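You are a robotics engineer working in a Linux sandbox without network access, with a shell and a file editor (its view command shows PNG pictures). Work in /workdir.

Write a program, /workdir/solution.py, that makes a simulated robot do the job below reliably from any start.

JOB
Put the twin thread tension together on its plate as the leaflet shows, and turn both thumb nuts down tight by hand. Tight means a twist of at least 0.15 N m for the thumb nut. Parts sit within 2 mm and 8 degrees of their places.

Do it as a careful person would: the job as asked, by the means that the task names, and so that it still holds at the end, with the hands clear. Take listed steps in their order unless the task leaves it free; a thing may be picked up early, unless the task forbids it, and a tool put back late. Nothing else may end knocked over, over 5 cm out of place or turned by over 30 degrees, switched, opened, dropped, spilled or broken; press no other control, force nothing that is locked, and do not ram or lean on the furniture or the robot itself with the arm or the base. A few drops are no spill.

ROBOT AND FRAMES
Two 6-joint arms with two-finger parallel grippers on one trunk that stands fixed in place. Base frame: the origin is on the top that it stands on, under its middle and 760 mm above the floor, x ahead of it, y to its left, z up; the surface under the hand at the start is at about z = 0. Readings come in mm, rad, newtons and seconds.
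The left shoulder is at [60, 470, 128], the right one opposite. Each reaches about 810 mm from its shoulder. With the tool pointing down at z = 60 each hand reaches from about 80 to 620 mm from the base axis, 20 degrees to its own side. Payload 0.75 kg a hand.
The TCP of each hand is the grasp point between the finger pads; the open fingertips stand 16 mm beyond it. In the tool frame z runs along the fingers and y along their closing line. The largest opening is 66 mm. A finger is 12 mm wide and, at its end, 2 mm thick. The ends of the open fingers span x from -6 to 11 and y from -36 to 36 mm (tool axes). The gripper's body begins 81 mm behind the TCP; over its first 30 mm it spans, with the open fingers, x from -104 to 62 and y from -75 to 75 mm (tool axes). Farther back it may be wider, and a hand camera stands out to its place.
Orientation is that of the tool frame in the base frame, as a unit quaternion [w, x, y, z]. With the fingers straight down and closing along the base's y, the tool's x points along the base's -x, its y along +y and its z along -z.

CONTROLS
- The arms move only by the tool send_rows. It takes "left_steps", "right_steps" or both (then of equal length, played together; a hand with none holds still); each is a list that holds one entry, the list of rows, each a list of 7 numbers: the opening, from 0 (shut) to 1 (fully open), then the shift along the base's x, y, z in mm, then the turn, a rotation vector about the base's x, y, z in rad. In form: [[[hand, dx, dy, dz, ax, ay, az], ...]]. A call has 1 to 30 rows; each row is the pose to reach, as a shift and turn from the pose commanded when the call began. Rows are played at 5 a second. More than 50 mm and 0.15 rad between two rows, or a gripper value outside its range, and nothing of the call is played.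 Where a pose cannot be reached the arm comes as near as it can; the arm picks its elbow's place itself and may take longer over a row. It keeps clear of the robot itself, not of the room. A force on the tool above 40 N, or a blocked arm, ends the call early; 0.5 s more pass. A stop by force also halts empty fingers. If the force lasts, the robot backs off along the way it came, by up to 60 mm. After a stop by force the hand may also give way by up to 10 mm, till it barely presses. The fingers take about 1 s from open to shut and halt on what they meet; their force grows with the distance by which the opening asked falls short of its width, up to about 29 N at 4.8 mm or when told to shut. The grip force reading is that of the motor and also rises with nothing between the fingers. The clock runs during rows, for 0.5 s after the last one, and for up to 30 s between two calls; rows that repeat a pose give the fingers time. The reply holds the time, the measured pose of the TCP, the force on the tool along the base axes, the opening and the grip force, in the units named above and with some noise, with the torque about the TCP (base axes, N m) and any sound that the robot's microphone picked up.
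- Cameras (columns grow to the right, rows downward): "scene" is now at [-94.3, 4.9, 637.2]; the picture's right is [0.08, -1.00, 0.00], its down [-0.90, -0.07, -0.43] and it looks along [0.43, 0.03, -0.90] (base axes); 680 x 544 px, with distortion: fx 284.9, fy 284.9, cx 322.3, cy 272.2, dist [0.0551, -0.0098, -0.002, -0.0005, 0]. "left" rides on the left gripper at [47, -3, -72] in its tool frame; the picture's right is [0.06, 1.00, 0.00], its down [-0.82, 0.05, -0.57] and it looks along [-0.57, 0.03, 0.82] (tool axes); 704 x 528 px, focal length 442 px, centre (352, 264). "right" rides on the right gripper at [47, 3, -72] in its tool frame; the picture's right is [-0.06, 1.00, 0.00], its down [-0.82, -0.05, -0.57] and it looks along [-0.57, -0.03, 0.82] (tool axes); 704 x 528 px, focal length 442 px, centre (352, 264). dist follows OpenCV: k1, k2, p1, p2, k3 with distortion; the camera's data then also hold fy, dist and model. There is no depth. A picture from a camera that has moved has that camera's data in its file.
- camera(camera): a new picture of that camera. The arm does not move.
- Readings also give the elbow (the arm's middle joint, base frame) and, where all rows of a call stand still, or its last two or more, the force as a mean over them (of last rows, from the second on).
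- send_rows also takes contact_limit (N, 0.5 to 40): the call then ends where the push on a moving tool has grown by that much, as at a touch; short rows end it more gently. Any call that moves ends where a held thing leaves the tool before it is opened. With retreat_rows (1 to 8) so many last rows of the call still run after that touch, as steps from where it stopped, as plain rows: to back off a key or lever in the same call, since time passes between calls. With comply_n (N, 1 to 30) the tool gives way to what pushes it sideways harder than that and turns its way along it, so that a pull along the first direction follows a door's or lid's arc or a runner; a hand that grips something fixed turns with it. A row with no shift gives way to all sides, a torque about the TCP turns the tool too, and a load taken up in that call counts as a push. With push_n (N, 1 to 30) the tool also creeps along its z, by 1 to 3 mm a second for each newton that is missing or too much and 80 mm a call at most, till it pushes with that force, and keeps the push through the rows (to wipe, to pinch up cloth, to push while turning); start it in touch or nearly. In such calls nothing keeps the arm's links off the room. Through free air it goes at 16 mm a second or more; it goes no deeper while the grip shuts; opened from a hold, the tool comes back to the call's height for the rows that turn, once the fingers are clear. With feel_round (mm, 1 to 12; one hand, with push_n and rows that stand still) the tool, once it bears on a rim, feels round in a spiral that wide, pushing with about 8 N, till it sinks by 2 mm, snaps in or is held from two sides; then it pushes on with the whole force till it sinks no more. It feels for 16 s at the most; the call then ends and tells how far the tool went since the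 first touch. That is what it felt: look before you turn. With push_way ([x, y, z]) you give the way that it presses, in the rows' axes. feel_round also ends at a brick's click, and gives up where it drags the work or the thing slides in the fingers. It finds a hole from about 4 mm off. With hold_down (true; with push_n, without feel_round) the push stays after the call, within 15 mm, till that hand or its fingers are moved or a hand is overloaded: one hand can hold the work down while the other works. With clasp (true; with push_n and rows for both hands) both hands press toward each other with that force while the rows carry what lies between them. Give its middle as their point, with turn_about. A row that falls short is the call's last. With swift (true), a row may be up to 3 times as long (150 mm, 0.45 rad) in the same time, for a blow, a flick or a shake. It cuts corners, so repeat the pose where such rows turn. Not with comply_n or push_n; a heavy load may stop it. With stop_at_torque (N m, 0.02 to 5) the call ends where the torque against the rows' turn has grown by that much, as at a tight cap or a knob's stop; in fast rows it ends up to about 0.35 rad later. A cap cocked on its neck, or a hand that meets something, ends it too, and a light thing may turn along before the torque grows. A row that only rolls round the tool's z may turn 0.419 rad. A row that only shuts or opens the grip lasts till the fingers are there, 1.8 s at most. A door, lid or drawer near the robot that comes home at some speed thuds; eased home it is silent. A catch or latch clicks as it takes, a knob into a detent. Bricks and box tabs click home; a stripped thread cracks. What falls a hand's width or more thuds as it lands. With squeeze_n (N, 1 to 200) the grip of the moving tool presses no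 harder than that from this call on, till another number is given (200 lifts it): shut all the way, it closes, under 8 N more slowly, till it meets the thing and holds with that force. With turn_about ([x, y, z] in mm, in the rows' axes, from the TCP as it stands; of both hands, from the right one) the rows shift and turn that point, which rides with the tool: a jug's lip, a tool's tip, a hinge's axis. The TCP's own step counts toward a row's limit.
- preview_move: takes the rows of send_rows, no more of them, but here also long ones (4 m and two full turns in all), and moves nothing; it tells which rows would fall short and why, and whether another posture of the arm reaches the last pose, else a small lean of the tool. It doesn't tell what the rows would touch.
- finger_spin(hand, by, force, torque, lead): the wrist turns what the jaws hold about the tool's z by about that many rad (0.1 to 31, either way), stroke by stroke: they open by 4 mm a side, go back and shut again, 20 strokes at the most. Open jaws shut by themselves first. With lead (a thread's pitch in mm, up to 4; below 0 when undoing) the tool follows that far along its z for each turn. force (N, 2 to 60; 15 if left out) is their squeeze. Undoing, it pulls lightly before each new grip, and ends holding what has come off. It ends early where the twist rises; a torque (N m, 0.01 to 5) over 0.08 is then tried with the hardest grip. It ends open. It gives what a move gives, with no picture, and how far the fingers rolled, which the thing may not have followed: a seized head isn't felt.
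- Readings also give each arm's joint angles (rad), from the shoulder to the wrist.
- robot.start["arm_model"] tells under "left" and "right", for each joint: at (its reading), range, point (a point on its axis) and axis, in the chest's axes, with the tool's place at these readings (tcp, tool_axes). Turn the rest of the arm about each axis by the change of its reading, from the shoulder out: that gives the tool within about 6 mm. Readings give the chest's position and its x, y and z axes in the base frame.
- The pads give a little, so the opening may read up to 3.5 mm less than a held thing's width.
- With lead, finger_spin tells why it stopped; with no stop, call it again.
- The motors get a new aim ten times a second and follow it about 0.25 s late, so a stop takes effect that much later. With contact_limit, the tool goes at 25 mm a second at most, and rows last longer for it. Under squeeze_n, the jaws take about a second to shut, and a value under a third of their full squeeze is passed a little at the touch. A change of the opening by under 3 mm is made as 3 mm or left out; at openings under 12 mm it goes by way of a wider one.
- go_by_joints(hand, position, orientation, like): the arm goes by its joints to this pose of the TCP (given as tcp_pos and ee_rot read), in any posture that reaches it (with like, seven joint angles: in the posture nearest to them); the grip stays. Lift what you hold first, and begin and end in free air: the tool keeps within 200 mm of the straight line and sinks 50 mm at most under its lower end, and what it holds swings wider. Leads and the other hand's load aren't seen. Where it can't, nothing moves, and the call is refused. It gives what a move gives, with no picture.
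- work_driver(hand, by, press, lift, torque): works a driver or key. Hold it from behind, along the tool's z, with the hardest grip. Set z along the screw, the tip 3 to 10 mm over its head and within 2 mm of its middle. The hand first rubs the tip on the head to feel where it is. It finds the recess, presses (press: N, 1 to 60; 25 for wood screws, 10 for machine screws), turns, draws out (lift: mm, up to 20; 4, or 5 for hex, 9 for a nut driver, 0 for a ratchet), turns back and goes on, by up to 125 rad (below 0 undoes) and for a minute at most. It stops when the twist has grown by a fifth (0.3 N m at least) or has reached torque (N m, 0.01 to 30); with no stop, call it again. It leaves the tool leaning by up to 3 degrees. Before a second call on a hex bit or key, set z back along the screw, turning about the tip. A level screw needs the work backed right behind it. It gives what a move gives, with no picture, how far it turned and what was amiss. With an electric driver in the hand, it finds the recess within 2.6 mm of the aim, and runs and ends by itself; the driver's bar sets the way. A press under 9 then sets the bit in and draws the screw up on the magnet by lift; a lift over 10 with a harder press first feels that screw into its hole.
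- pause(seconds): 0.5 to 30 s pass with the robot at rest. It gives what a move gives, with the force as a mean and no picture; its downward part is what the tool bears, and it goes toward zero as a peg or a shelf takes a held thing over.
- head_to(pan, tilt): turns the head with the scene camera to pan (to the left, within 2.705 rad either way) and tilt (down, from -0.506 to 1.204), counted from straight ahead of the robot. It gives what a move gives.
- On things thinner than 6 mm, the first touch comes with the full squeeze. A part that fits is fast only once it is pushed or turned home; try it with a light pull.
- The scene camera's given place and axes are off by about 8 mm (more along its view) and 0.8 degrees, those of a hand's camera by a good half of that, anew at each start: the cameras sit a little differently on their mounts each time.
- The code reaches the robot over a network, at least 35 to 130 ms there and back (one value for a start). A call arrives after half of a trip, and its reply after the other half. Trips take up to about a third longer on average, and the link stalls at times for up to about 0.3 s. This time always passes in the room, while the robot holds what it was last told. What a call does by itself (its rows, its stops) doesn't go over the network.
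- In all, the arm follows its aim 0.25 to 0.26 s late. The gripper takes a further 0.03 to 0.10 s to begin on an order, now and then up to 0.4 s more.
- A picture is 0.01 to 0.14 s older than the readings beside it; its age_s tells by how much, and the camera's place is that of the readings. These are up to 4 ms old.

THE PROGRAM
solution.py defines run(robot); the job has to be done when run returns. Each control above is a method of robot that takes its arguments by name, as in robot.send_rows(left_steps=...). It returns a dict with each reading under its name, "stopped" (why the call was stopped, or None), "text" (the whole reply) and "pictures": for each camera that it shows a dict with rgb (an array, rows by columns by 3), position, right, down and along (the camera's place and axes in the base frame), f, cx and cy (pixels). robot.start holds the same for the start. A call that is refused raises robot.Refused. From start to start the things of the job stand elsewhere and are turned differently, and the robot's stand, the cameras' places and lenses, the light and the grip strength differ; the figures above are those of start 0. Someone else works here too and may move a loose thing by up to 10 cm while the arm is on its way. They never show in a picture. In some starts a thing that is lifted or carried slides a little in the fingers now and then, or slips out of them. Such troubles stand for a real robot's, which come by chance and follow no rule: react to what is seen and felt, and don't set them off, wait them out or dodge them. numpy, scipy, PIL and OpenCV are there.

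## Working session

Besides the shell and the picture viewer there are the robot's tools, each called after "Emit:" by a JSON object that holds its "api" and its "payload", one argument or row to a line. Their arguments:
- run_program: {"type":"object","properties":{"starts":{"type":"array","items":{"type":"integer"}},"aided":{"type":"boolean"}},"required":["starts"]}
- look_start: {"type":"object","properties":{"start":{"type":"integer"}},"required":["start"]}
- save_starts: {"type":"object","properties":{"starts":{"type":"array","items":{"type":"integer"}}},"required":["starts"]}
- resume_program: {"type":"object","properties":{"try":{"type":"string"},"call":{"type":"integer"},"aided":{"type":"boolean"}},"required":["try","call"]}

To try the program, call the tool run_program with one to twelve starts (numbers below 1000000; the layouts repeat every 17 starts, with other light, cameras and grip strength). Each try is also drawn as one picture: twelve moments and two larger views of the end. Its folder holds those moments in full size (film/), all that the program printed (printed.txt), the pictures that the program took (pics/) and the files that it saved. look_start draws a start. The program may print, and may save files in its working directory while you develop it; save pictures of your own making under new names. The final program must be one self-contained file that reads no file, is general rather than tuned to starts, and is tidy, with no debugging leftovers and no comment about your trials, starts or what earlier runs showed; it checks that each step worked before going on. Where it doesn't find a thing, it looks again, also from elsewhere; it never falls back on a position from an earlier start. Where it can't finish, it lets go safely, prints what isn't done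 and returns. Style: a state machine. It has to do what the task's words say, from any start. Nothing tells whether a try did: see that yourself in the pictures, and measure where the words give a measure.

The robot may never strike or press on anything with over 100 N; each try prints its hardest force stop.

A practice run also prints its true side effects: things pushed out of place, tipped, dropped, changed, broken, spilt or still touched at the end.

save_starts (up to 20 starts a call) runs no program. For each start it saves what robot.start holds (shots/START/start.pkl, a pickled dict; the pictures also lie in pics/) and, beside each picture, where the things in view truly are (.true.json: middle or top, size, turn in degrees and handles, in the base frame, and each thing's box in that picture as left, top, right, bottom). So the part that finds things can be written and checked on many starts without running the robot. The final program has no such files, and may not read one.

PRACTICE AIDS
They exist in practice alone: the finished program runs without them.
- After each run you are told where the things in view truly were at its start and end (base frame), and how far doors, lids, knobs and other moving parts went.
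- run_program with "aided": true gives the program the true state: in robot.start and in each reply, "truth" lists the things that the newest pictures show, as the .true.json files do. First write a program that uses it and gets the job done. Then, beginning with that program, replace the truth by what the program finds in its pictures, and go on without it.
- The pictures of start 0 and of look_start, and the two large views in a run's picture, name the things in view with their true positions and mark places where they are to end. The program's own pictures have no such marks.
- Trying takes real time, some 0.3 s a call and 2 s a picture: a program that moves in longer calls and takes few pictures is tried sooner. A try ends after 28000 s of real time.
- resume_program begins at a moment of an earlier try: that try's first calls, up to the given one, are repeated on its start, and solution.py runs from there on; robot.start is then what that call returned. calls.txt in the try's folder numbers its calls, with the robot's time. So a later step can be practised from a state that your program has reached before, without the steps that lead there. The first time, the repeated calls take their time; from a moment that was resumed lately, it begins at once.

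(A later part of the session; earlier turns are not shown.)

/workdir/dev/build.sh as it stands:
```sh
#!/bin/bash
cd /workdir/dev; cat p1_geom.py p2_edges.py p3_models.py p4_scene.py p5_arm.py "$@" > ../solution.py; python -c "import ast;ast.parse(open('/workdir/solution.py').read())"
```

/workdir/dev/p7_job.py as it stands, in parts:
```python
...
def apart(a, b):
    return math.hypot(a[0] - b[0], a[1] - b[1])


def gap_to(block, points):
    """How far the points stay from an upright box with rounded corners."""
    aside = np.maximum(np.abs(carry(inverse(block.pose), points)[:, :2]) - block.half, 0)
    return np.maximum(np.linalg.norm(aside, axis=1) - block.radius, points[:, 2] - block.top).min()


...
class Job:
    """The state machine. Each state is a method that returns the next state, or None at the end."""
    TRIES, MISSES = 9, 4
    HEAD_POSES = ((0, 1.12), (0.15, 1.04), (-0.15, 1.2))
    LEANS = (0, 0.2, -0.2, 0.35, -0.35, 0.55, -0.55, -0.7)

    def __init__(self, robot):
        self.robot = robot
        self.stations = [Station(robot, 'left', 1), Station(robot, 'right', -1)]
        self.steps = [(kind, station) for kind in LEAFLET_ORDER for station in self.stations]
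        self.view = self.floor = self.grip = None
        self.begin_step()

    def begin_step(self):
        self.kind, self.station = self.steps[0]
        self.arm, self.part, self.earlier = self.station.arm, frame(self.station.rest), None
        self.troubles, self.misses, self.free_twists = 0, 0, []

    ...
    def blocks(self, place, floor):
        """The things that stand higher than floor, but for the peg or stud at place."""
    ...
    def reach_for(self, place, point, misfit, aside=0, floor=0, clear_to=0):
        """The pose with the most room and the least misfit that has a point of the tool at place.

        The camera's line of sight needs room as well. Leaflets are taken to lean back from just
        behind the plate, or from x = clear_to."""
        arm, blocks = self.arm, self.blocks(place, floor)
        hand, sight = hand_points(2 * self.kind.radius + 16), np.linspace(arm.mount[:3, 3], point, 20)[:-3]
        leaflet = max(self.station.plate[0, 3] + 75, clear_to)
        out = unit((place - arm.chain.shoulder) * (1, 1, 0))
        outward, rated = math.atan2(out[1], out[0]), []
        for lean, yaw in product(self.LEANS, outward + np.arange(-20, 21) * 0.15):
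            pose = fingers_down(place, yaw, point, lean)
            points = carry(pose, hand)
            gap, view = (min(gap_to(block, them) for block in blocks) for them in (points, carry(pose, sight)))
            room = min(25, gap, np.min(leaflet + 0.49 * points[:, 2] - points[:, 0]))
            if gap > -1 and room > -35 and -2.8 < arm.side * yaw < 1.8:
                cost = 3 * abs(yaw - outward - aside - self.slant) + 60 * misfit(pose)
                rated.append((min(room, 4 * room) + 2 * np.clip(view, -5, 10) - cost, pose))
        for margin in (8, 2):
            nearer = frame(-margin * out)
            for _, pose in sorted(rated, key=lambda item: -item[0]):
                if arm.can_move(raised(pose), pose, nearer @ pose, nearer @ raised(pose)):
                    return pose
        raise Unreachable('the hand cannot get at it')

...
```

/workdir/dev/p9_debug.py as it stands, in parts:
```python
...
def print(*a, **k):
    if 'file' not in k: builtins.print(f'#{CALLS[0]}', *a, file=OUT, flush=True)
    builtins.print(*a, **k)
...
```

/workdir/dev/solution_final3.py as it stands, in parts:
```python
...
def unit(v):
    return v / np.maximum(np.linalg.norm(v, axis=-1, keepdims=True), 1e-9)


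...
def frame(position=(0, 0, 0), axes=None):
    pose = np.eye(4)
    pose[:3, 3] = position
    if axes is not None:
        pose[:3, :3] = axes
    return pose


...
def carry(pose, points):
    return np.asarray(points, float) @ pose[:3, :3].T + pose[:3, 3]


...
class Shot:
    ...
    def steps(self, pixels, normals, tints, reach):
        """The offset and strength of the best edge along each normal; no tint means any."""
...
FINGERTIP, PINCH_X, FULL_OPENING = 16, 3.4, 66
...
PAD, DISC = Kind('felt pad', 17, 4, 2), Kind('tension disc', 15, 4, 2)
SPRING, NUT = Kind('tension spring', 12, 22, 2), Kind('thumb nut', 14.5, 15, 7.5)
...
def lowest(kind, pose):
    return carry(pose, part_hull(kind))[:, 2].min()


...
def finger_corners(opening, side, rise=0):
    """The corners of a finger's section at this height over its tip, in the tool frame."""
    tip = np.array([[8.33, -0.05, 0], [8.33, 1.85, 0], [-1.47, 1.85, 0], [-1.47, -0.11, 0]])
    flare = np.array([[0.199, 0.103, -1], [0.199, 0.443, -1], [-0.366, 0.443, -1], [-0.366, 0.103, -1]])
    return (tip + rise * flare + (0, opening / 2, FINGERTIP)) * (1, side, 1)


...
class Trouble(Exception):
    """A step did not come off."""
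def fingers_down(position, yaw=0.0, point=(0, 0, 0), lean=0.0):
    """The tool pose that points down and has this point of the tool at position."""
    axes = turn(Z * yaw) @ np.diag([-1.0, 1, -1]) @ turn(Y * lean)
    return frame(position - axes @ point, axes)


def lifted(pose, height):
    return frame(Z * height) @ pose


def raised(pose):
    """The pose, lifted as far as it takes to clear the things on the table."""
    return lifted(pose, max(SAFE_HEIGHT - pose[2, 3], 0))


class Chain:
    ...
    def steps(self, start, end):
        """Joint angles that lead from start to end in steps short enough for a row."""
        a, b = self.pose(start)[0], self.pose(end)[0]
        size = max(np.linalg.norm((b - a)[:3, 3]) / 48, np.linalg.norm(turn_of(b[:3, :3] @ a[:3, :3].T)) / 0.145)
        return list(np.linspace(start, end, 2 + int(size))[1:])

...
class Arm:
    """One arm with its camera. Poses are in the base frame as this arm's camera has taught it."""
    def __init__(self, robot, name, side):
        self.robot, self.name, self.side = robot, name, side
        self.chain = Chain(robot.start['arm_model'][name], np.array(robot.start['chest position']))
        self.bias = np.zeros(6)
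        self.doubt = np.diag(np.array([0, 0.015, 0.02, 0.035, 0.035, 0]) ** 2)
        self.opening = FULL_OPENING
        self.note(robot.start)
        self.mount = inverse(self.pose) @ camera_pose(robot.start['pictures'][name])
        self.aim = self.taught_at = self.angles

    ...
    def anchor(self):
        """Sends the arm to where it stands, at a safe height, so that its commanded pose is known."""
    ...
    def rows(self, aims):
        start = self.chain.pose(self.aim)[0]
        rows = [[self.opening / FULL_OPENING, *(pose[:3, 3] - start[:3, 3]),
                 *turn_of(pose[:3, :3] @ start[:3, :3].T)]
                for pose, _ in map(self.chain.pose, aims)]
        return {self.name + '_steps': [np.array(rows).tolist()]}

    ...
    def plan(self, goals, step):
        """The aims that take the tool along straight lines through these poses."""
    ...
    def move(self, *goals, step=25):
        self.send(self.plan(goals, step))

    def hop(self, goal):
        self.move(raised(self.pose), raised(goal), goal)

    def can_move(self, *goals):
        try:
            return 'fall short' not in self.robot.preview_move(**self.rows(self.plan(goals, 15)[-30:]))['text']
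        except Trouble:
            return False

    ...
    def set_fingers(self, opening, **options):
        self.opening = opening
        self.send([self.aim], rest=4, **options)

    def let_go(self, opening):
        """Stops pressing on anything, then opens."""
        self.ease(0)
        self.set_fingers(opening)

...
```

View /workdir/dev/v2.png

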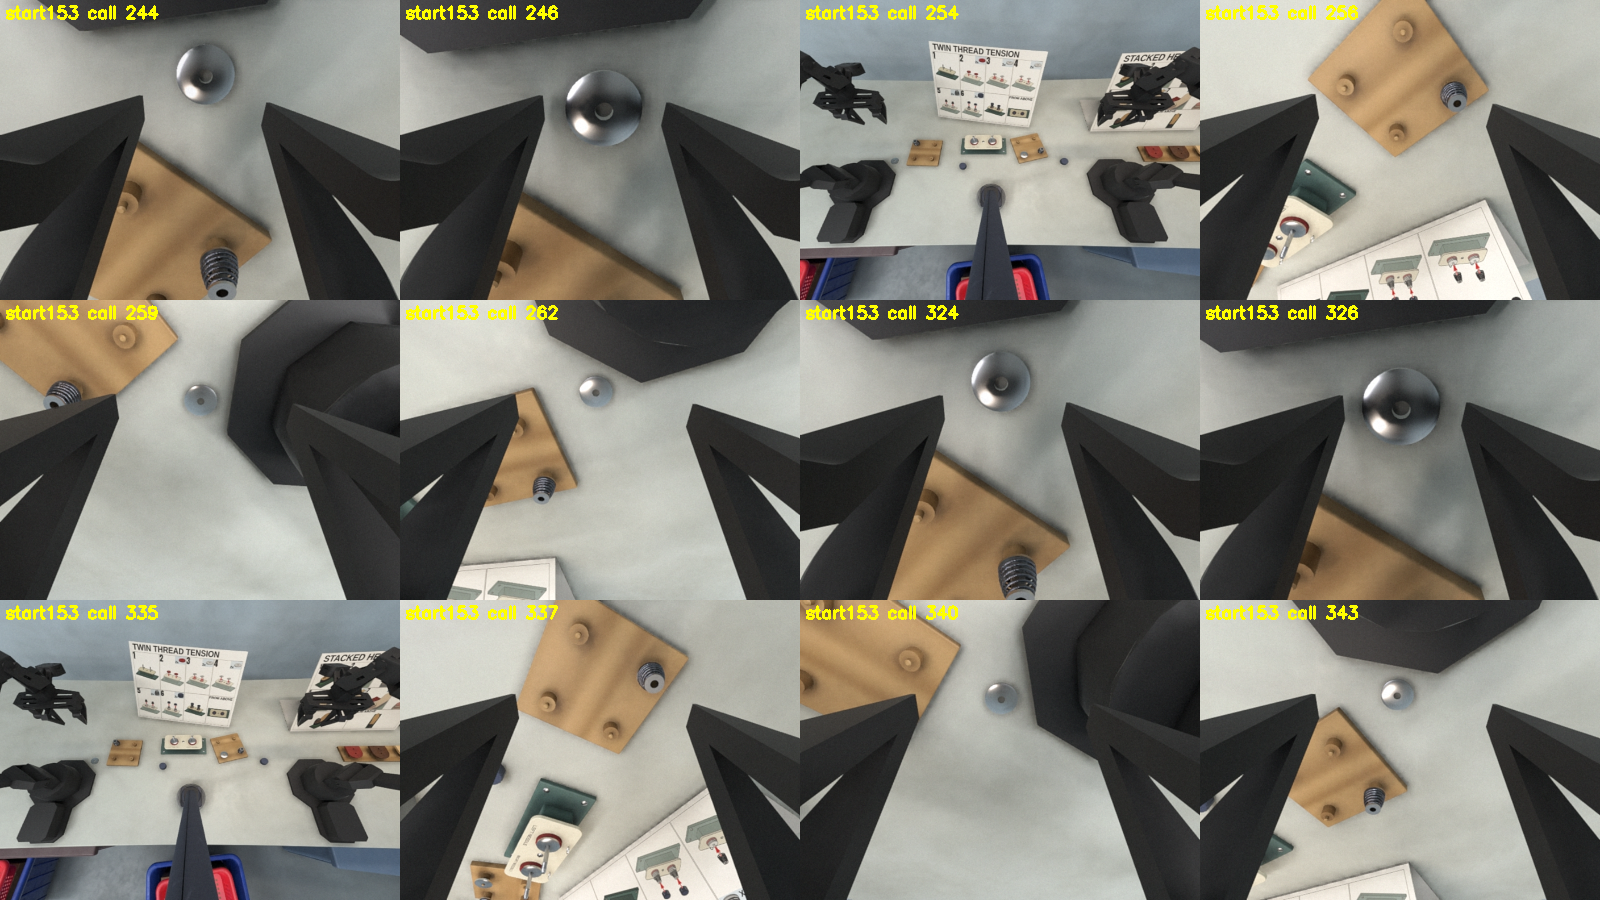

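```bash
cd /workdir; cat dev/resume.py; cat dev/t_reach.py; cat dev/x3.py; cat dev/tr.sh; python - <<'E'
import itertools
L=[l.split() for l in open('runs/041_start153/calls.txt')]
out=[]
for k,g in itertools.groupby(L[205:300],key=lambda l:l[3]):
    g=list(g); out.append(f"{g[0][0]}:{k[:4]}x{len(g)}@{g[0][1]}")
print(' '.join(out))
E
```

```text
"""resume.py RUN CALL [state] [extra.py]: builds solution.py that goes on from the state snapshot at that call."""
import sys,gzip,pickle,glob,subprocess
run=glob.glob(f'/workdir/runs/{sys.argv[1]}')[0]; call=int(sys.argv[2])
L=pickle.load(gzip.open(run+'/log.pkl.gz'))
S=[s for s in L['states'] if s['call']==call]; print([s['name'] for s in S])
want=sys.argv[3] if len(sys.argv)>3 else None
s=next((x for x in S if x['name']==want),S[0]); state=want or s['name']
files=sorted([f for f in glob.glob(run+'/pics/*_scene.png') if '/000_' not in f],key=lambda f:int(f.split('/')[-1].split('_')[0]))
files=files[len(files)-len(L['scenes']):]
import cv2,numpy as np,base64
scenes=[(sc,f) for sc,f in zip(L['scenes'],files) if sc['call']<=call]
clean=[x['call']+1 for x in L['states'] if x['name']=='survey' and x['rest']['troubles']==0 and x['call']<call]
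def pack(sc,f): return ({k:np.array(v).tolist() for k,v in sc.items() if k in ('position','right','down','along','f','fy','cx','cy','dist')},base64.b64encode(open(f,'rb').read()).decode())
early=[x for x in scenes if x[0]['call'] in clean][-1:] or scenes[-1:]
code=f'''
SNAP = {s!r}
SCENES = {[pack(*x) for x in early+scenes[-1:]]!r}
def unplain(v, robot):
    if isinstance(v, list): return [unplain(x, robot) for x in v]
    if not isinstance(v, tuple): return v
    if v[0] == 'obj':
        o = object.__new__(globals()[v[1]]); vars(o).update({{k: unplain(x, robot) for k, x in v[2].items()}})
        if v[1] == 'Arm': o.robot = robot; o.note(robot.start)
        return o
    if v[0] == 'kind': return next(k for k in LEAFLET_ORDER if k.name == v[1])
    if v[0] == 'named': return globals()[v[1]](*unplain(v[2], robot))
    if v[0] == 'arr': return np.array(v[1])
    return tuple(unplain(v[1], robot))
_Station = Station
_init = Job.__init__
def init(self, robot):
    import base64
    global Station
    ready = unplain(SNAP['stations'], robot)
    Station = lambda robot, name, side: ready[side < 0]
    _init(self, robot); Station = _Station
    vars(self).update({{k: unplain(v, robot) for k, v in SNAP['rest'].items()}})
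    self.steps = self.steps[len(self.steps) - SNAP['left']:]
    self.kind, self.station = self.steps[0]; self.arm = self.station.arm
    self.earlier, self.view = [TopView(dict(d, rgb=np.ascontiguousarray(cv2.imdecode(np.frombuffer(base64.b64decode(b), np.uint8), 1)[..., ::-1]))) for d, b in SCENES]
    self.prepare = getattr(self, {state!r})
    CALLS[0] = {call}
    if 'patch' in globals(): patch(self)
Job.__init__ = init
'''
open('/workdir/dev/r_state.py','w').write(code)
subprocess.run(['/workdir/dev/build.sh','p7_job.py','p9_debug.py','r_state.py']+sys.argv[4:],check=True)
"""offline: which poses reach_for picks for the recorded takes / looks (no preview)"""
import sys; sys.path.insert(0,'/workdir/dev')
from t_fit import *
exec(open('/workdir/dev/p7_job.py').read())
np.set_printoptions(precision=1,suppress=True,linewidth=200)
def unplain(v):
    if isinstance(v, list): return [unplain(x) for x in v]
    if not isinstance(v, tuple): return v
    if v[0] == 'obj':
        o = object.__new__(globals()[v[1]]); vars(o).update({k: unplain(x) for k, x in v[2].items()}); return o
    if v[0] == 'kind': return KINDS[v[1]]
    if v[0] == 'named': return globals()[v[1]](*unplain(v[2]))
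    if v[0] == 'arr': return np.array(v[1])
    return tuple(unplain(v[1]))
def job_at(s):
    j=object.__new__(Job); j.stations=unplain(s['stations']); vars(j).update({k:unplain(v) for k,v in s['rest'].items()})
    j.steps=[(k,st) for k in LEAFLET_ORDER for st in j.stations][-s['left']:]; j.kind,j.station=j.steps[0]; j.arm=j.station.arm
    return j
Arm.can_move=lambda *a:True
if __name__=='__main__':
  for r in sorted(glob.glob('/workdir/runs/'+sys.argv[1])):
    L=load_run(r.split('/')[-1]); out=[]
    for s in L['states']:
        if s['name']!='take': continue
        j=job_at(s); waist=j.kind.waist*Z; place=carry(j.part,waist); rb=place[2]-j.floor
        pinch=np.array([PINCH_X,0,FINGERTIP-np.clip(rb-4.5,2,6)]); t0=time.time()
        try: p=j.reach_for(place,pinch,partial(askew,j.part[:3,2]),floor=j.floor,clear_to=j.part[0,3]+30)
        except Unreachable: out.append(f'{j.kind.name[-3:]}{place[:2].round()} NONE'); continue
        pts=carry(p,hand_points(2*j.kind.radius+16)); gap=min(gap_to(b,pts) for b in j.blocks(place,j.floor)); lf=np.min(max(j.station.plate[0,3]+75,j.part[0,3]+30)+0.49*pts[:,2]-pts[:,0])
        yaw=math.atan2(-p[0,1],p[1,1]); lean=math.asin(p[2,0]); o=place-j.arm.chain.shoulder
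        if abs(lean)>0.01 or min(gap,lf)<12 or abs(yaw-math.atan2(o[1],o[0]))>1.0: out.append(f'{j.station.name[0]} {j.kind.name[-3:]}{place[:2].round()} y{yaw:.1f} l{lean:.2f} gap{gap:.0f} lf{lf:.0f}')
    print(r[-8:],'%.1fs'%(time.time()-t0),' | '.join(out))

import random
RNG = random.Random()
DROPPED = {}
DROP_KINDS = {PAD: 0.5, DISC: 0.3, SPRING: 1, NUT: 0.8}
_init3 = Job.__init__
def init3(self, robot):
    _init3(self, robot); RNG.seed(int(abs(robot.start['right_tcp_pos'][1] * 977 + robot.start['left_tcp_pos'][0] * 313)))
Job.__init__ = init3
_bring = Job.bring
def bring(self):
    arm, key = self.arm, len(self.steps)
    if key in DROPPED or DROPPED.setdefault(key, RNG.random()) > DROP_KINDS[self.kind]: return _bring(self)
    mode = RNG.choice([0, 0, 1, 1, 1, 2]); over = self.over_stud(28)
    if mode:
        aims = arm.plan([raised(arm.pose), raised(over), over], 25)[:25]
        k = RNG.randrange(1, len(aims) - 1) if mode == 1 else len(aims) - 1
        rows = arm.rows(aims[:k + 1] + [aims[min(k + 1, len(aims) - 1)]] * 4); arm.opening = arm.width + 6
        for r in rows[arm.name + '_steps'][0][k:]: r[0] = arm.opening / FULL_OPENING
        arm.note(self.robot.send_rows(**rows)); arm.aim = arm.angles
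    else: arm.set_fingers(arm.width + 5)
    arm.set_fingers(0)
    raise Trouble(f'DROP mode {mode} at {np.round(arm.pose[:3, 3])}')
Job.bring = bring
_survey3 = Job.survey
SEEN = [None]
def survey3(self):
    out = _survey3(self); T = [t for t in self.robot.truth or [] if t['name'] == self.kind.name]
    if self.troubles and SEEN[0]:
        trace('TRUTH', [(t['centre'], t['yaw'], t['tilt']) for t in T if min(np.linalg.norm(np.subtract(t['centre'], b['centre'])) for b in SEEN[0]) > 2])
    else: SEEN[0] = T
    return out
Job.survey = survey3
def start_nut(self):
    self.arm.let_go(44); self.arm.move(raised(self.arm.pose), step=12); self.station.stack.append((NUT, self.station.tip - 3 * Z)); self.steps.pop(0)
    if self.steps: self.begin_step()
    return self.park
Job.start_nut = start_nut
_park3 = Job.park
def park3(self):
    out = _park3(self)
    if out is None and self.steps:
        print('FAILED', self.station.name, self.kind.name); self.steps.pop(0)
        if self.steps: self.begin_step(); return self.survey
    return out
Job.park = park3
Job.MISSES = 2
#!/bin/bash
# tr.sh run from to
awk -v a=$2 -v b=$3 '{ if (match($0,/#[0-9]+/)) n=substr($0,RSTART+1,RLENGTH-1)+0; if (n>=a && n<=b) print }' /workdir/runs/$1/trace.txt | sed 's/  */ /g; s/\[ /[/g; s/; the commanded pose is now the measured one//' | cut -c1-${4:-190}
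206:prevx37@356.2 243:sendx1@364.9 244:camex1@365.0 245:sendx1@367.4 246:camex1@367.4 247:sendx4@368.8 251:go_bx1@375.1 252:sendx1@378.9 253:headx1@380.0 254:camex1@380.0 255:sendx1@384.4 256:camex1@384.4 257:prevx1@391.2 258:sendx1@396.4 259:camex1@396.5 260:prevx1@403.7 261:sendx1@407.9 262:camex1@408.0 263:prevx38@409.6
```

```bash
cd /workdir; cat > dev/x5.py <<'E'

def run(robot):
    np.set_printoptions(precision=2, suppress=True, linewidth=200)
    print('ranges', robot.start['arm_model']['left']['range'])
    arm = Arm(robot, 'left', 1)
    arm.anchor()
    arm.opening = 46
    arm.move(fingers_down(np.array([220., 370, 200])))
    place = np.array([161., 387, 2])
    out = unit((place - arm.chain.shoulder) * (1, 1, 0))
    outward = math.atan2(out[1], out[0])
    print('shoulder', arm.chain.shoulder, 'outward', outward, 'radius', DISC.radius)
    pinch = np.array([PINCH_X, 0, FINGERTIP - 2])
    seen = set()
    import re
    for lean in (0, 0.2, -0.2, 0.35, -0.35, -0.55):
        line = []
        for dy in (-1.5, -0.9, -0.45, 0, 0.45, 0.9, 1.5, 2.4):
            cell = ''
            for shift, dz in ((0, 0), (8, 0), (0, -8), (16, -8)):
                pose = fingers_down(place - shift * out + dz * Z, outward + dy, pinch, lean)
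                try:
                    aims = arm.plan([raised(pose), pose], 15)
                    text = robot.preview_move(**arm.rows(aims[-30:]))['text']
                except (Trouble, robot.Refused) as e:
                    cell += 'E'; continue
                bad = 'fall short' in text
                cell += 'x' if bad else '.'
                if bad:
                    key = re.sub(r'[-\d.]+', '#', text)[:400]
                    if key not in seen and len(seen) < 8:
                        seen.add(key); print('   ', lean, dy, shift, dz, aims[-1], text[:500].replace('\n', ' | '))
            line.append(cell)
        print(f'lean {lean:5.2f}', ' '.join(line))
E
dev/build.sh x5.py
```

```text
(no output)
```

Emit:
{"api": "run_program", "payload": {
  "starts": [153]
}}

```text
start 153: the program ran to its end; ended at 32 s after 194 calls; force stops 0; side effects: none; picture: runs/042_start153/film.png
truly, at the start (base frame, mm): felt pad middle [163.0, 237.0, 24.0], turned -92.0 degrees; tension disc middle [165.0, 307.0, 24.0], turned -92.0 degrees; tension disc middle [233.0, 235.0, 24.0], turned -92.0 degrees; tension spring middle [235.0, 305.0, 33.0], turned -92.0 degrees; felt pad middle [263.0, -183.0, 24.0], turned -76.0 degrees; tension disc middle [178.0, -133.0, 24.0], turned -76.0 degrees; tension disc middle [246.0, -115.0, 24.0], turned -76.0 degrees; tension spring middle [195.0, -200.0, 33.0], turned -76.0 degrees; thumb nut middle [133.0, 111.0, 8.0], turned 0.0 degrees; thumb nut middle [153.0, -292.0, 8.0], turned 61.0 degrees; leaflet middle [457.0, 20.0, 133.0], turned -99.0 degrees; peg board middle [199.0, 271.0, 14.0], turned -92.0 degrees; peg board middle [220.0, -158.0, 14.0], turned -76.0 degrees
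truly, at the end (base frame, mm): felt pad middle [163.0, 237.0, 24.0], turned -92.0 degrees; tension disc middle [165.0, 307.0, 24.0], turned -92.0 degrees; tension disc middle [233.0, 235.0, 24.0], turned -92.0 degrees; tension spring middle [235.0, 305.0, 33.0], turned -92.0 degrees; felt pad middle [263.0, -183.0, 24.0], turned -76.0 degrees; tension disc middle [178.0, -133.0, 24.0], turned -76.0 degrees; tension disc middle [246.0, -115.0, 24.0], turned -76.0 degrees; tension spring middle [195.0, -200.0, 33.0], turned -76.0 degrees; thumb nut middle [133.0, 111.0, 8.0], turned 0.0 degrees; thumb nut middle [153.0, -292.0, 8.0], turned 61.0 degrees; peg board middle [199.0, 271.0, 14.0], turned -92.0 degrees; leaflet middle [457.0, 20.0, 133.0], turned -99.0 degrees; peg board middle [220.0, -158.0, 14.0], turned -76.0 degrees
30 (row 25: the arm would meet the robot's body; short by 13.0 mm and 0.0 rad; no clear posture reaches the last pose from here)
    0 -1.5 0 -8 [ 0.72 -0.44  2.83  0.    0.76 -1.48] left hand would fall short: row 24, 25, 26, 27, 28, 29, 30 (row 24: the arm would meet the robot's body; short by 12.0 mm and 0.0 rad; no clear posture reaches the last pose from here)
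    0 -0.45 0 0 [ 0.7  -0.47  2.81  0.    0.81 -0.44] left hand would fall short: row 26, 27, 28, 29, 30 (row 26: the arm would meet the robot's body; short by 16.0 mm and 0.0 rad; no clear posture reaches the last pose from here; it does with the tool turned by [0.175, 0.489, 0.0] rad about the base axes)
    0 -0.45 0 -8 [ 0.7  -0.43  2.82  0.    0.76 -0.44] left hand would fall short: row 25, 26, 27, 28, 29, 30 (row 25: the arm would meet the robot's body; short by 15.0 mm and 0.0 rad; no clear posture reaches the last pose from here; it does with the tool turned by [0.175, 0.489, 0.0] rad about the base axes)
    0 0 0 0 [ 0.69 -0.47  2.8   0.    0.81 -0.01] left hand would fall short: row 21, 22 (row 21: the arm would meet the robot's body; short by 14.0 mm and 0.0 rad; no clear posture reaches the last pose from here; it does with the tool turned by [-0.017, 0.262, 0.0] rad about the base axes)
    0 0 8 0 [ 0.69 -0.5   2.83  0.    0.82 -0.01] left hand would fall short: row 19, 20, 21, 22 (row 19: the arm would meet the robot's body; short by 17.0 mm and 0.0 rad; no clear posture reaches the last pose from here; it does with the tool turned by [-0.052, 0.524, 0.0] rad about the base axes)
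    0 0 0 -8 [ 0.69 -0.43  2.82  0.    0.76 -0.01] left hand would fall short: row 21, 22, 23 (row 21: the arm would meet the robot's body; short by 9.0 mm and 0.0 rad; no clear posture reaches the last pose from here; it does with the tool turned by [-0.017, 0.262, 0.0] rad about the base axes)
    0 0 16 -8 [ 0.69 -0.51  2.86  0.    0.79 -0.01] left hand would fall short: row 17, 18, 19, 20, 21, 22, 23 (row 17: the arm would meet the robot's body; short by 11.0 mm and 0.0 rad; no clear posture reaches the last pose from here; it does with the tool turned by [0.332, 0.401, 0.0] rad about the base axes)
lean  0.00 xxxx xxxx xxxx xxxx xxxx xxxx xxxx xxxx
lean  0.20 xxxx xxxx xxxx .x.x xxxx xxxx xxxx xxxx
lean -0.20 xxxx xxxx xxxx xxxx xxxx xxxx xxxx xxxx
lean  0.35 xxxx xxxx xxxx ...x xxxx xxxx xxxx xxxx
lean -0.35 xxxx xxxx xxxx xxxx xxxx xxxx xxxx xxxx
lean -0.55 xxxx xxxx xxxx xxxx xxxx xxxx xxxx xxxx
```

```bash
cd /workdir; cat > dev/x6.py <<'E'

Job.TRIES = 3
E
dev/build.sh p7_job.py p9_debug.py x6.py; grep -n "PINCH_X\|FINGERTIP" dev/p3_models.py | head; sed -n '/^def finger_corners/,/^def fingers_outline/p;/^def hand_points/,/^$/p' dev/p3_models.py
```

```text
10:FINGERTIP, PINCH_X, FULL_OPENING = 16, 3.4, 66
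139:    return (tip + rise * flare + (0, opening / 2, FINGERTIP)) * (1, side, 1)
def finger_corners(opening, side, rise=0):
    """The corners of a finger's section at this height over its tip, in the tool frame."""
    tip = np.array([[8.33, -0.05, 0], [8.33, 1.85, 0], [-1.47, 1.85, 0], [-1.47, -0.11, 0]])
    flare = np.array([[0.199, 0.103, -1], [0.199, 0.443, -1], [-0.366, 0.443, -1], [-0.366, 0.103, -1]])
    return (tip + rise * flare + (0, opening / 2, FINGERTIP)) * (1, side, 1)


def fingers_outline(opening):
def hand_points(opening):
    """Points on the fingers, the gripper's body and the wrist, in the tool frame."""
    fingers = [finger_corners(opening, side, rise) for side in (1, -1) for rise in range(0, 81, 10)]
    body = np.mgrid[-104:62:9j, -75:75:9j, -111:-81:2j].reshape(3, -1).T
    wrist = np.mgrid[-50:50:3j, -50:50:3j, -260:-140:3j].reshape(3, -1).T
    return np.vstack(fingers + [body, wrist])
```

Emit:
{"api": "run_program", "payload": {
  "starts": [153]
}}

```text
start 153: the program ran to its end; ended at 1144 s after 636 calls; force stops 0; side effects: none; picture: runs/043_start153/film.png
truly, at the start (base frame, mm): felt pad middle [163.0, 237.0, 24.0], turned -92.0 degrees; tension disc middle [165.0, 307.0, 24.0], turned -92.0 degrees; tension disc middle [233.0, 235.0, 24.0], turned -92.0 degrees; tension spring middle [235.0, 305.0, 33.0], turned -92.0 degrees; felt pad middle [263.0, -183.0, 24.0], turned -76.0 degrees; tension disc middle [178.0, -133.0, 24.0], turned -76.0 degrees; tension disc middle [246.0, -115.0, 24.0], turned -76.0 degrees; tension spring middle [195.0, -200.0, 33.0], turned -76.0 degrees; thumb nut middle [133.0, 111.0, 8.0], turned 0.0 degrees; thumb nut middle [153.0, -292.0, 8.0], turned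 61.0 degrees; leaflet middle [457.0, 20.0, 133.0], turned -99.0 degrees; peg board middle [199.0, 271.0, 14.0], turned -92.0 degrees; peg board middle [220.0, -158.0, 14.0], turned -76.0 degrees
truly, at the end (base frame, mm): felt pad middle [230.0, 66.0, 48.0], turned 49.0 degrees; tension disc middle [230.0, 66.0, 56.0], turned -43.0 degrees; tension disc middle [230.0, 66.0, 52.0], turned 18.0 degrees; tension spring middle [230.0, 66.0, 69.0], turned 5.0 degrees; felt pad middle [230.0, -6.0, 48.0], turned -166.0 degrees; tension disc middle [230.0, -7.0, 56.0], turned -131.0 degrees; tension disc middle [230.0, -6.0, 52.0], turned 133.0 degrees; tension spring middle [230.0, -6.0, 69.0], turned -96.0 degrees; thumb nut middle [230.0, 66.0, 87.0], turned 92.0 degrees; thumb nut middle [230.0, -6.0, 87.0], turned -50.0 degrees; peg board middle [199.0, 271.0, 14.0], turned -92.0 degrees; peg board middle [220.0, -158.0, 14.0], turned -76.0 degrees; large red heel lift middle [187.0, -630.0, 23.0], turned -90.0 degrees; leaflet middle [399.0, -640.0, 133.0], turned -90.0 degrees; large brown heel lift middle [185.0, -720.0, 23.0], turned -90.0 degrees; lift board middle [188.0, -720.0, 10.0], turned -90.0 degrees
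Done: the nuts are tight at 0.27 and 0.27 N m.
cpu 302 calls 636
```

```bash
cd /workdir; python - <<'E'
import itertools
L=[l.split() for l in open('runs/041_start153/calls.txt')]
out=[]
for k,g in itertools.groupby(L[170:208],key=lambda l:l[3]):
    g=list(g); out.append(f"{g[0][0]}:{k[:4]}x{len(g)}@{g[0][1]}")
print(' '.join(out))
E
grep "^==" runs/043_start153/trace.txt | grep -n "left tension disc" | head -24; grep -n "DISC = \|^Kind\|PAD = \|SPRING = \|NUT = " -A2 dev/p3_models.py | head -30
```

```text
171:camex1@305.3 172:sendx3@306.8 175:camex1@310.2 176:sendx5@312.6 181:go_bx1@319.8 182:sendx1@323.6 183:headx1@324.7 184:camex1@324.7 185:sendx1@330.9 186:camex1@331.0 187:prevx1@336.4 188:sendx1@341.8 189:camex1@341.9 190:prevx1@348.1 191:sendx1@352.3 192:camex1@352.4 193:prevx16@353.8
24:== #81 left tension disc park t=82.6
25:== #82 left tension disc survey t=82.6
26:== #84 left tension disc find_boards t=82.6
27:== #84 left tension disc read_board t=82.6
28:== #86 left tension disc take t=154.2
29:== #101 left tension disc bring t=178.0
30:== #103 left tension disc thread t=184.1
31:== #113 left tension disc lower t=196.6
32:== #117 left tension disc check t=203.2
33:== #120 left tension disc advance t=206.5
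44:== #158 left tension disc park t=211.7
45:== #159 left tension disc survey t=211.7
46:== #161 left tension disc find_boards t=211.7
47:== #161 left tension disc read_board t=211.7
48:== #163 left tension disc take t=287.1
49:== #173 left tension disc bring t=305.4
50:== #175 left tension disc thread t=309.5
51:== #183 left tension disc lower t=320.5
52:== #187 left tension disc check t=326.5
53:== #190 left tension disc advance t=329.7
12:Kind = namedtuple('Kind', 'name radius height waist')
13:PAD, DISC = Kind('felt pad', 17, 4, 2), Kind('tension disc', 15, 4, 2)
14:SPRING, NUT = Kind('tension spring', 12, 22, 2), Kind('thumb nut', 14.5, 15, 7.5)
15-LEAFLET_ORDER = (PAD, DISC, DISC, SPRING, NUT)
16-PEGS = [np.array([x * PEG_APART / 2, y * PEG_APART / 2, PEG_SEAT]) for x in (1, -1) for y in (1, -1)]
```

```bash
cd /workdir; cat > dev/x6.py <<'E'

def patch(self):
    self.troubles = 1
    self.steps = self.steps[:1]
Job.TRIES = 4
E
python dev/resume.py 043_start153 159 prepare x6.py
```

```text
['survey']
```

Emit:
{"api": "resume_program", "payload": {
  "try": "041_start153",
  "call": 182
}}

```text
start 153: the program ran to its end; ended at 438 s after 120 calls; force stops 0; side effects: none; picture: runs/044_start153/film.png
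truly, at the start (base frame, mm): felt pad middle [163.0, 237.0, 24.0], turned -92.0 degrees; tension disc middle [165.0, 307.0, 24.0], turned -92.0 degrees; tension disc middle [233.0, 235.0, 24.0], turned -92.0 degrees; tension spring middle [235.0, 305.0, 33.0], turned -92.0 degrees; felt pad middle [263.0, -183.0, 24.0], turned -76.0 degrees; tension disc middle [178.0, -133.0, 24.0], turned -76.0 degrees; tension disc middle [246.0, -115.0, 24.0], turned -76.0 degrees; tension spring middle [195.0, -200.0, 33.0], turned -76.0 degrees; thumb nut middle [133.0, 111.0, 8.0], turned 0.0 degrees; thumb nut middle [153.0, -292.0, 8.0], turned 61.0 degrees; leaflet middle [457.0, 20.0, 133.0], turned -99.0 degrees; peg board middle [199.0, 271.0, 14.0], turned -92.0 degrees; peg board middle [220.0, -158.0, 14.0], turned -76.0 degrees
truly, at the end (base frame, mm): felt pad middle [230.0, 66.0, 48.0], turned 48.0 degrees; tension disc middle [230.0, 66.0, 56.0], turned 163.0 degrees; tension disc middle [230.0, 66.0, 52.0], turned 17.0 degrees; tension spring middle [235.0, 304.0, 33.0], turned -92.0 degrees; felt pad middle [229.0, -6.0, 48.0], turned -166.0 degrees; tension disc middle [178.0, -133.0, 24.0], turned -76.0 degrees; tension disc middle [230.0, -6.0, 52.0], turned 135.0 degrees; tension spring middle [195.0, -201.0, 33.0], turned -76.0 degrees; thumb nut middle [133.0, 111.0, 8.0], turned 0.0 degrees; thumb nut middle [153.0, -292.0, 8.0], turned 61.0 degrees; peg board middle [199.0, 271.0, 14.0], turned -92.0 degrees; peg board middle [220.0, -158.0, 14.0], turned -76.0 degrees; large red heel lift middle [187.0, -630.0, 23.0], turned -90.0 degrees; leaflet middle [399.0, -640.0, 133.0], turned -90.0 degrees; large brown heel lift middle [185.0, -720.0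, 23.0], turned -90.0 degrees; lift board middle [188.0, -720.0, 10.0], turned -90.0 degrees
Done: the nuts are tight at 0.00 and 0.00 N m.
cpu 45 calls 279
```

```bash
cd /workdir; dev/tr.sh 044_start153 159 260 220 | head -70
```

```text
== #159 left tension disc prepare t=323.6
 #160 go_by_joints 
 #161 go_by_joints 
== #161 left tension disc park t=324.7
== #161 left tension disc survey t=324.7
 #163 scene
== #163 left tension disc find_boards t=324.7
== #163 left tension disc read_board t=324.7
 #164 l move n=19 daim [283 67 52 -3 -120 -1274] dq [284 61 51 -5 -117 -1270] lead [-1 6 1 2 -3 -5] at [195.4 317.4 170.6] F [-0.3 0.7 5.1] w 66.1 err [0.1 0.08 0.61]
 #165 fit board_outline 1.00/140 at [192.96 276.44 0.91] moved [-3.23 4.11 0.91] tilt [0.16 -0.92] 1
 #165 fit part_outline tension spring 1.00/73 at [230.2 309.3 21.95] moved [-0.07 0.62 -1.38] tilt [0.14 -0.81] 1
 #165 fit board_outline 0.98/196 at [192.88 276.58 0.53] moved [-0.07 0.14 -0.38] tilt [0.05 -0.16] 0
== #165 left tension disc search t=332.7
 #166 REACH [252.19 -5.66 0. ] yaw -2.69 lean 0.00
 #167 l move n=16 daim [254 1063 -1246 5 166 -883] dq [249 1075 -1231 6 162 -888] lead [3 -6 -13 1 1 0] at [292.7 13.6 145.7] F [-5.5 12.5 -2.8] w 66.1 err [0.06 -0.49 0.65]
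 #168 RECOGNISE near [252.19 -5.66 0. ] None
 #169 REACH [154.19 386.34 0. ] yaw 0.17 lean 0.00
 #171 l move n=36 daim [-35 -1465 1528 -6 -50 2841] dq [-32 -1465 1515 -4 -49 2843] lead [0 -6 -1 -1 0 -2] at [109.8 380.4 144.8] F [3.6 -5.8 1.5] w 66.1 err [-0.12 1.9 -0.16]
 #173 REACH [154.95 390.18 4.15] yaw -1.00 lean 0.00
 #174 l move n=17 daim [-535 -98 12 6 83 -1716] dq [-543 -91 20 6 77 -1726] lead [8 -13 -9 -1 5 8] at [129.8 428.6 147.2] F [1.6 -3.1 -4.5] w 66.1 err [-0.76 0.64 -1.93]
 #175 RECOGNISE near [154.19 386.34 0. ] (array([152.23, 391.55, 1.13]), array([0., 0., 1.]))
== #175 left tension disc take t=369.7
 #243 REACH [152.23 391.55 3.13] yaw -0.85 lean 0.20
 #244 l move n=8 daim [221 574 78 -28 -443 378] dq [241 547 78 -25 -435 396] lead [-11 14 -8 -5 -3 -10] at [158.2 380.9 56.5] F [0.9 0.1 6. ] w 45.9 err [-3.51 0.28 -0.84]
 #245 fit outline 0.95/50 at [154.93 391.18 0.37] moved [2.7 -0.37 -0.76] tilt [1.42 -1.35] 2
 #246 l move n=6 daim [-20 108 85 -6 -193 -15] dq [-34 120 76 -5 -196 -33] lead [3 2 1 -6 0 9] at [159.7 386.3 18.7] F [-0.4 -1.5 5.9] w 45.9 err [0.19 0.35 -0.64]
 #247 fit outline 0.97/48 at [154.86 390.72 -0.07] moved [-0.06 -0.46 -0.44] tilt [0.64 -0.35] 1
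 #248 l nudge n=2 daim [0 32 0 0 0 0] dq [2 16 2 -6 -2 8] lead [1 18 -1 0 1 1] at [158.6 388.3 16.2] F [-5.1 2.1 17.1] w 45.9 err 
 #249 l nudge n=2 daim [0 11 0 0 0 0] dq [0 1 0 0 -1 0] lead [1 28 -1 0 2 1] at [158.6 388.2 16.1] F [-3.5 2.9 18.6] w 45.9 err 
 #250 l nudge n=2 daim [0 2 0 0 0 0] dq [-6 9 -5 5 5 -10] lead [7 21 4 -5 -3 11] at [158.6 388.1 16. ] F [-5.3 6.8 22.4] w 45.6 err 
 #251 l nudge n=2 daim [0 8 0 0 0 0] dq [2 2 -2 -1 2 1] lead [4 27 5 -3 -5 9] at [158.6 388. 16. ] F [-1.2 3.4 25.4] w 45.6 err 
 #252 l ease n=1 daim [-4 -27 -10 3 5 -9] dq [0 -1 0 0 1 0] lead [0 0 -5 0 -1 0] at [158.6 388. 16.2] F [-1.8 6.3 3. ] w 45.6 err 
 #253 l set_f n=1 daim [0 0 0 0 0 0] dq [3 0 -1 1 1 3] lead [-3 1 -4 -1 -2 -3] at [158.4 387.5 16.4] F [-2.1 3. 0.1] w 28.6 err 
 #254 fit outline 0.96/37 at [155.06 391.03 0.47] moved [0.19 0.31 0.53] tilt [0.9 -0.5] 1
 #255 l move n=6 daim [0 -90 -41 5 114 -4] dq [-7 -66 -33 4 107 -11] lead [4 -23 -12 1 5 3] at [158. 388.5 35.2] F [1.6 -1. -9.5] w 28.6 err [-0.32 0.98 -1.22]
== #255 left tension disc bring t=397.4
 #256 l move n=20 daim [356 742 -1243 206 400 1176] dq [355 722 -1240 208 403 1173] lead [4 -3 -14 0 2 7] at [231.6 71.1 128.2] F [-6.2 12.3 -3.4] w 28.6 err [-0.87 1.22 -3.23]
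 #257 fit outline 0.88/37 at [227.54 71.53 111.79] moved [0.65 0.24 -0.4 ] tilt [-8.05 -1.71] 8
 #257 fit plate_outline 0.90/211 at [225.5 35.47 -1.31] moved [-0.97 -0.29 0.2 ] tilt [0.42 -0.3 ] 1
 #257 OFFSET [-0.09 0.67 24.53] tilt [-8.41 -1.72] grip [0.41 0.14 16.87] [20.06 -0.78]
== #257 left tension disc thread t=402.2
 #258 l move n=7 daim [-70 60 -5 134 20 -99] dq [-63 60 -7 130 18 -84] lead [-3 -3 -13 3 4 -8] at [234.8 70. 110.9] F [-7.2 10.8 -2.7] w 28.6 err [0.88 -0.98 1.01]
 #259 fit outline 0.88/39 at [228.44 69.92 95.06] moved [0.04 0.01 -0.2 ] tilt [-1.52 0.39] 2
 #259 fit plate_outline 0.87/161 at [225.82 34.47 -1.25] moved [0.32 -0.99 0.06] tilt [0.39 -0. ] 0
 #259 OFFSET [0.74 -0.5 7.92] tilt [-1.92 0.32] grip [0.3 0.15 17.04] [21.74 -0.18]
 #260 l nudge n=2 daim [0 11 0 0 0 0] dq [0 6 -1 0 0 -11] lead [-2 2 -12 4 5 3] at [235. 69.9 108.5] F [-1.7 1.9 2.6] w 28.6 err 
```

```bash
cd /workdir; rm -f dev/r_state.py; cp dev/p7_job.py dev/p7_job.514a.bak; python - <<'E'
p='dev/p7_job.py'; s=open(p).read()
s=s.replace("""    LEANS = (0, 0.2, -0.2, 0.35, -0.35, 0.55, -0.55, -0.7)
""","""    LEANS = (0, 0.2, -0.2, 0.35, -0.35, 0.55, -0.55, -0.7)
    BASE_MARGINS = ((8, 2), (16, 8, 2), (24, 16, 8, 2))
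""")
s=s.replace("""        for margin in (8, 2):
""","""        for margin in self.BASE_MARGINS[self.troubles % 3]:
""")
s=s.replace("""        The camera's line of sight needs room as well. Leaflets are taken to lean back from just
        behind the plate, or from x = clear_to.\"\"\"""","""        The camera's line of sight needs room as well. Leaflets are taken to lean back from just
        behind the plate, or from x = clear_to. New tries ask for other margins to the arm's base.\"\"\"""")
open(p,'w').write(s)
E
diff dev/p7_job.514a.bak dev/p7_job.py
cat > dev/x7.py <<'E'

import random
RNG = random.Random()
DROPPED = {}
_init3 = Job.__init__
def init3(self, robot):
    _init3(self, robot); RNG.seed(int(abs(robot.start['right_tcp_pos'][1] * 977 + robot.start['left_tcp_pos'][0] * 313)))
Job.__init__ = init3
_bring = Job.bring
def bring(self):
    arm, key = self.arm, len(self.steps)
    if key in DROPPED or DROPPED.setdefault(key, RNG.random()) > {PAD: 0.5, DISC: 0.35, SPRING: 0.4, NUT: 0.5}[self.kind]: return _bring(self)
    for _ in range(40):
        r, a = RNG.uniform(122, 145), -arm.side * RNG.uniform(0.5, 1.3)
        place = arm.chain.shoulder * (1, 1, 0) + r * np.array([math.cos(a), math.sin(a), 0])
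        others = [t['centre'] for t in self.robot.truth or [] if t['name'] == 'thumb nut']
        if min(gap_to(b, place[None]) for b in self.blocks(place, 0)) < 25 or any(apart(o, place) < 50 for o in others): continue
        for lean in (0, 0.2, 0.3, 0.4, 0.5):
            pose = fingers_down(place + 8 * Z, a, self.grip[:3, 3], lean)
            tips = carry(pose, np.vstack([finger_corners(arm.width, side) for side in (1, -1)]))
            pose = lifted(pose, 3 - min(lowest(self.kind, pose @ self.grip), tips[:, 2].min()))
            near = frame(-2 * unit(place - arm.chain.shoulder * (1, 1, 0)))
            if arm.can_move(raised(pose), pose, near @ pose):
                arm.hop(pose); arm.set_fingers(arm.width + 12)
                self.part, self.grip = arm.pose @ self.grip, None
                raise Trouble(f'PUT at r={r:.0f} lean {lean} {np.round(place)}')
    return _bring(self)
Job.bring = bring
def start_nut(self):
    self.arm.let_go(44); self.arm.move(raised(self.arm.pose), step=12); self.station.stack.append((NUT, self.station.tip - 3 * Z)); self.steps.pop(0)
    if self.steps: self.begin_step()
    return self.park
Job.start_nut = start_nut
_park3 = Job.park
def park3(self):
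    out = _park3(self)
    if out is None and self.steps:
        print('FAILED', self.station.name, self.kind.name); self.steps.pop(0)
        if self.steps: self.begin_step(); return self.survey
    return out
Job.park = park3
Job.MISSES = 2
Job.TRIES = 5
E
dev/build.sh p7_job.py p9_debug.py x7.py
```

```text
62a63
>     BASE_MARGINS = ((8, 2), (16, 8, 2), (24, 16, 8, 2))
139c140
<         behind the plate, or from x = clear_to."""
---
>         behind the plate, or from x = clear_to. New tries ask for other margins to the arm's base."""
153c154
<         for margin in (8, 2):
---
>         for margin in self.BASE_MARGINS[self.troubles % 3]:
```

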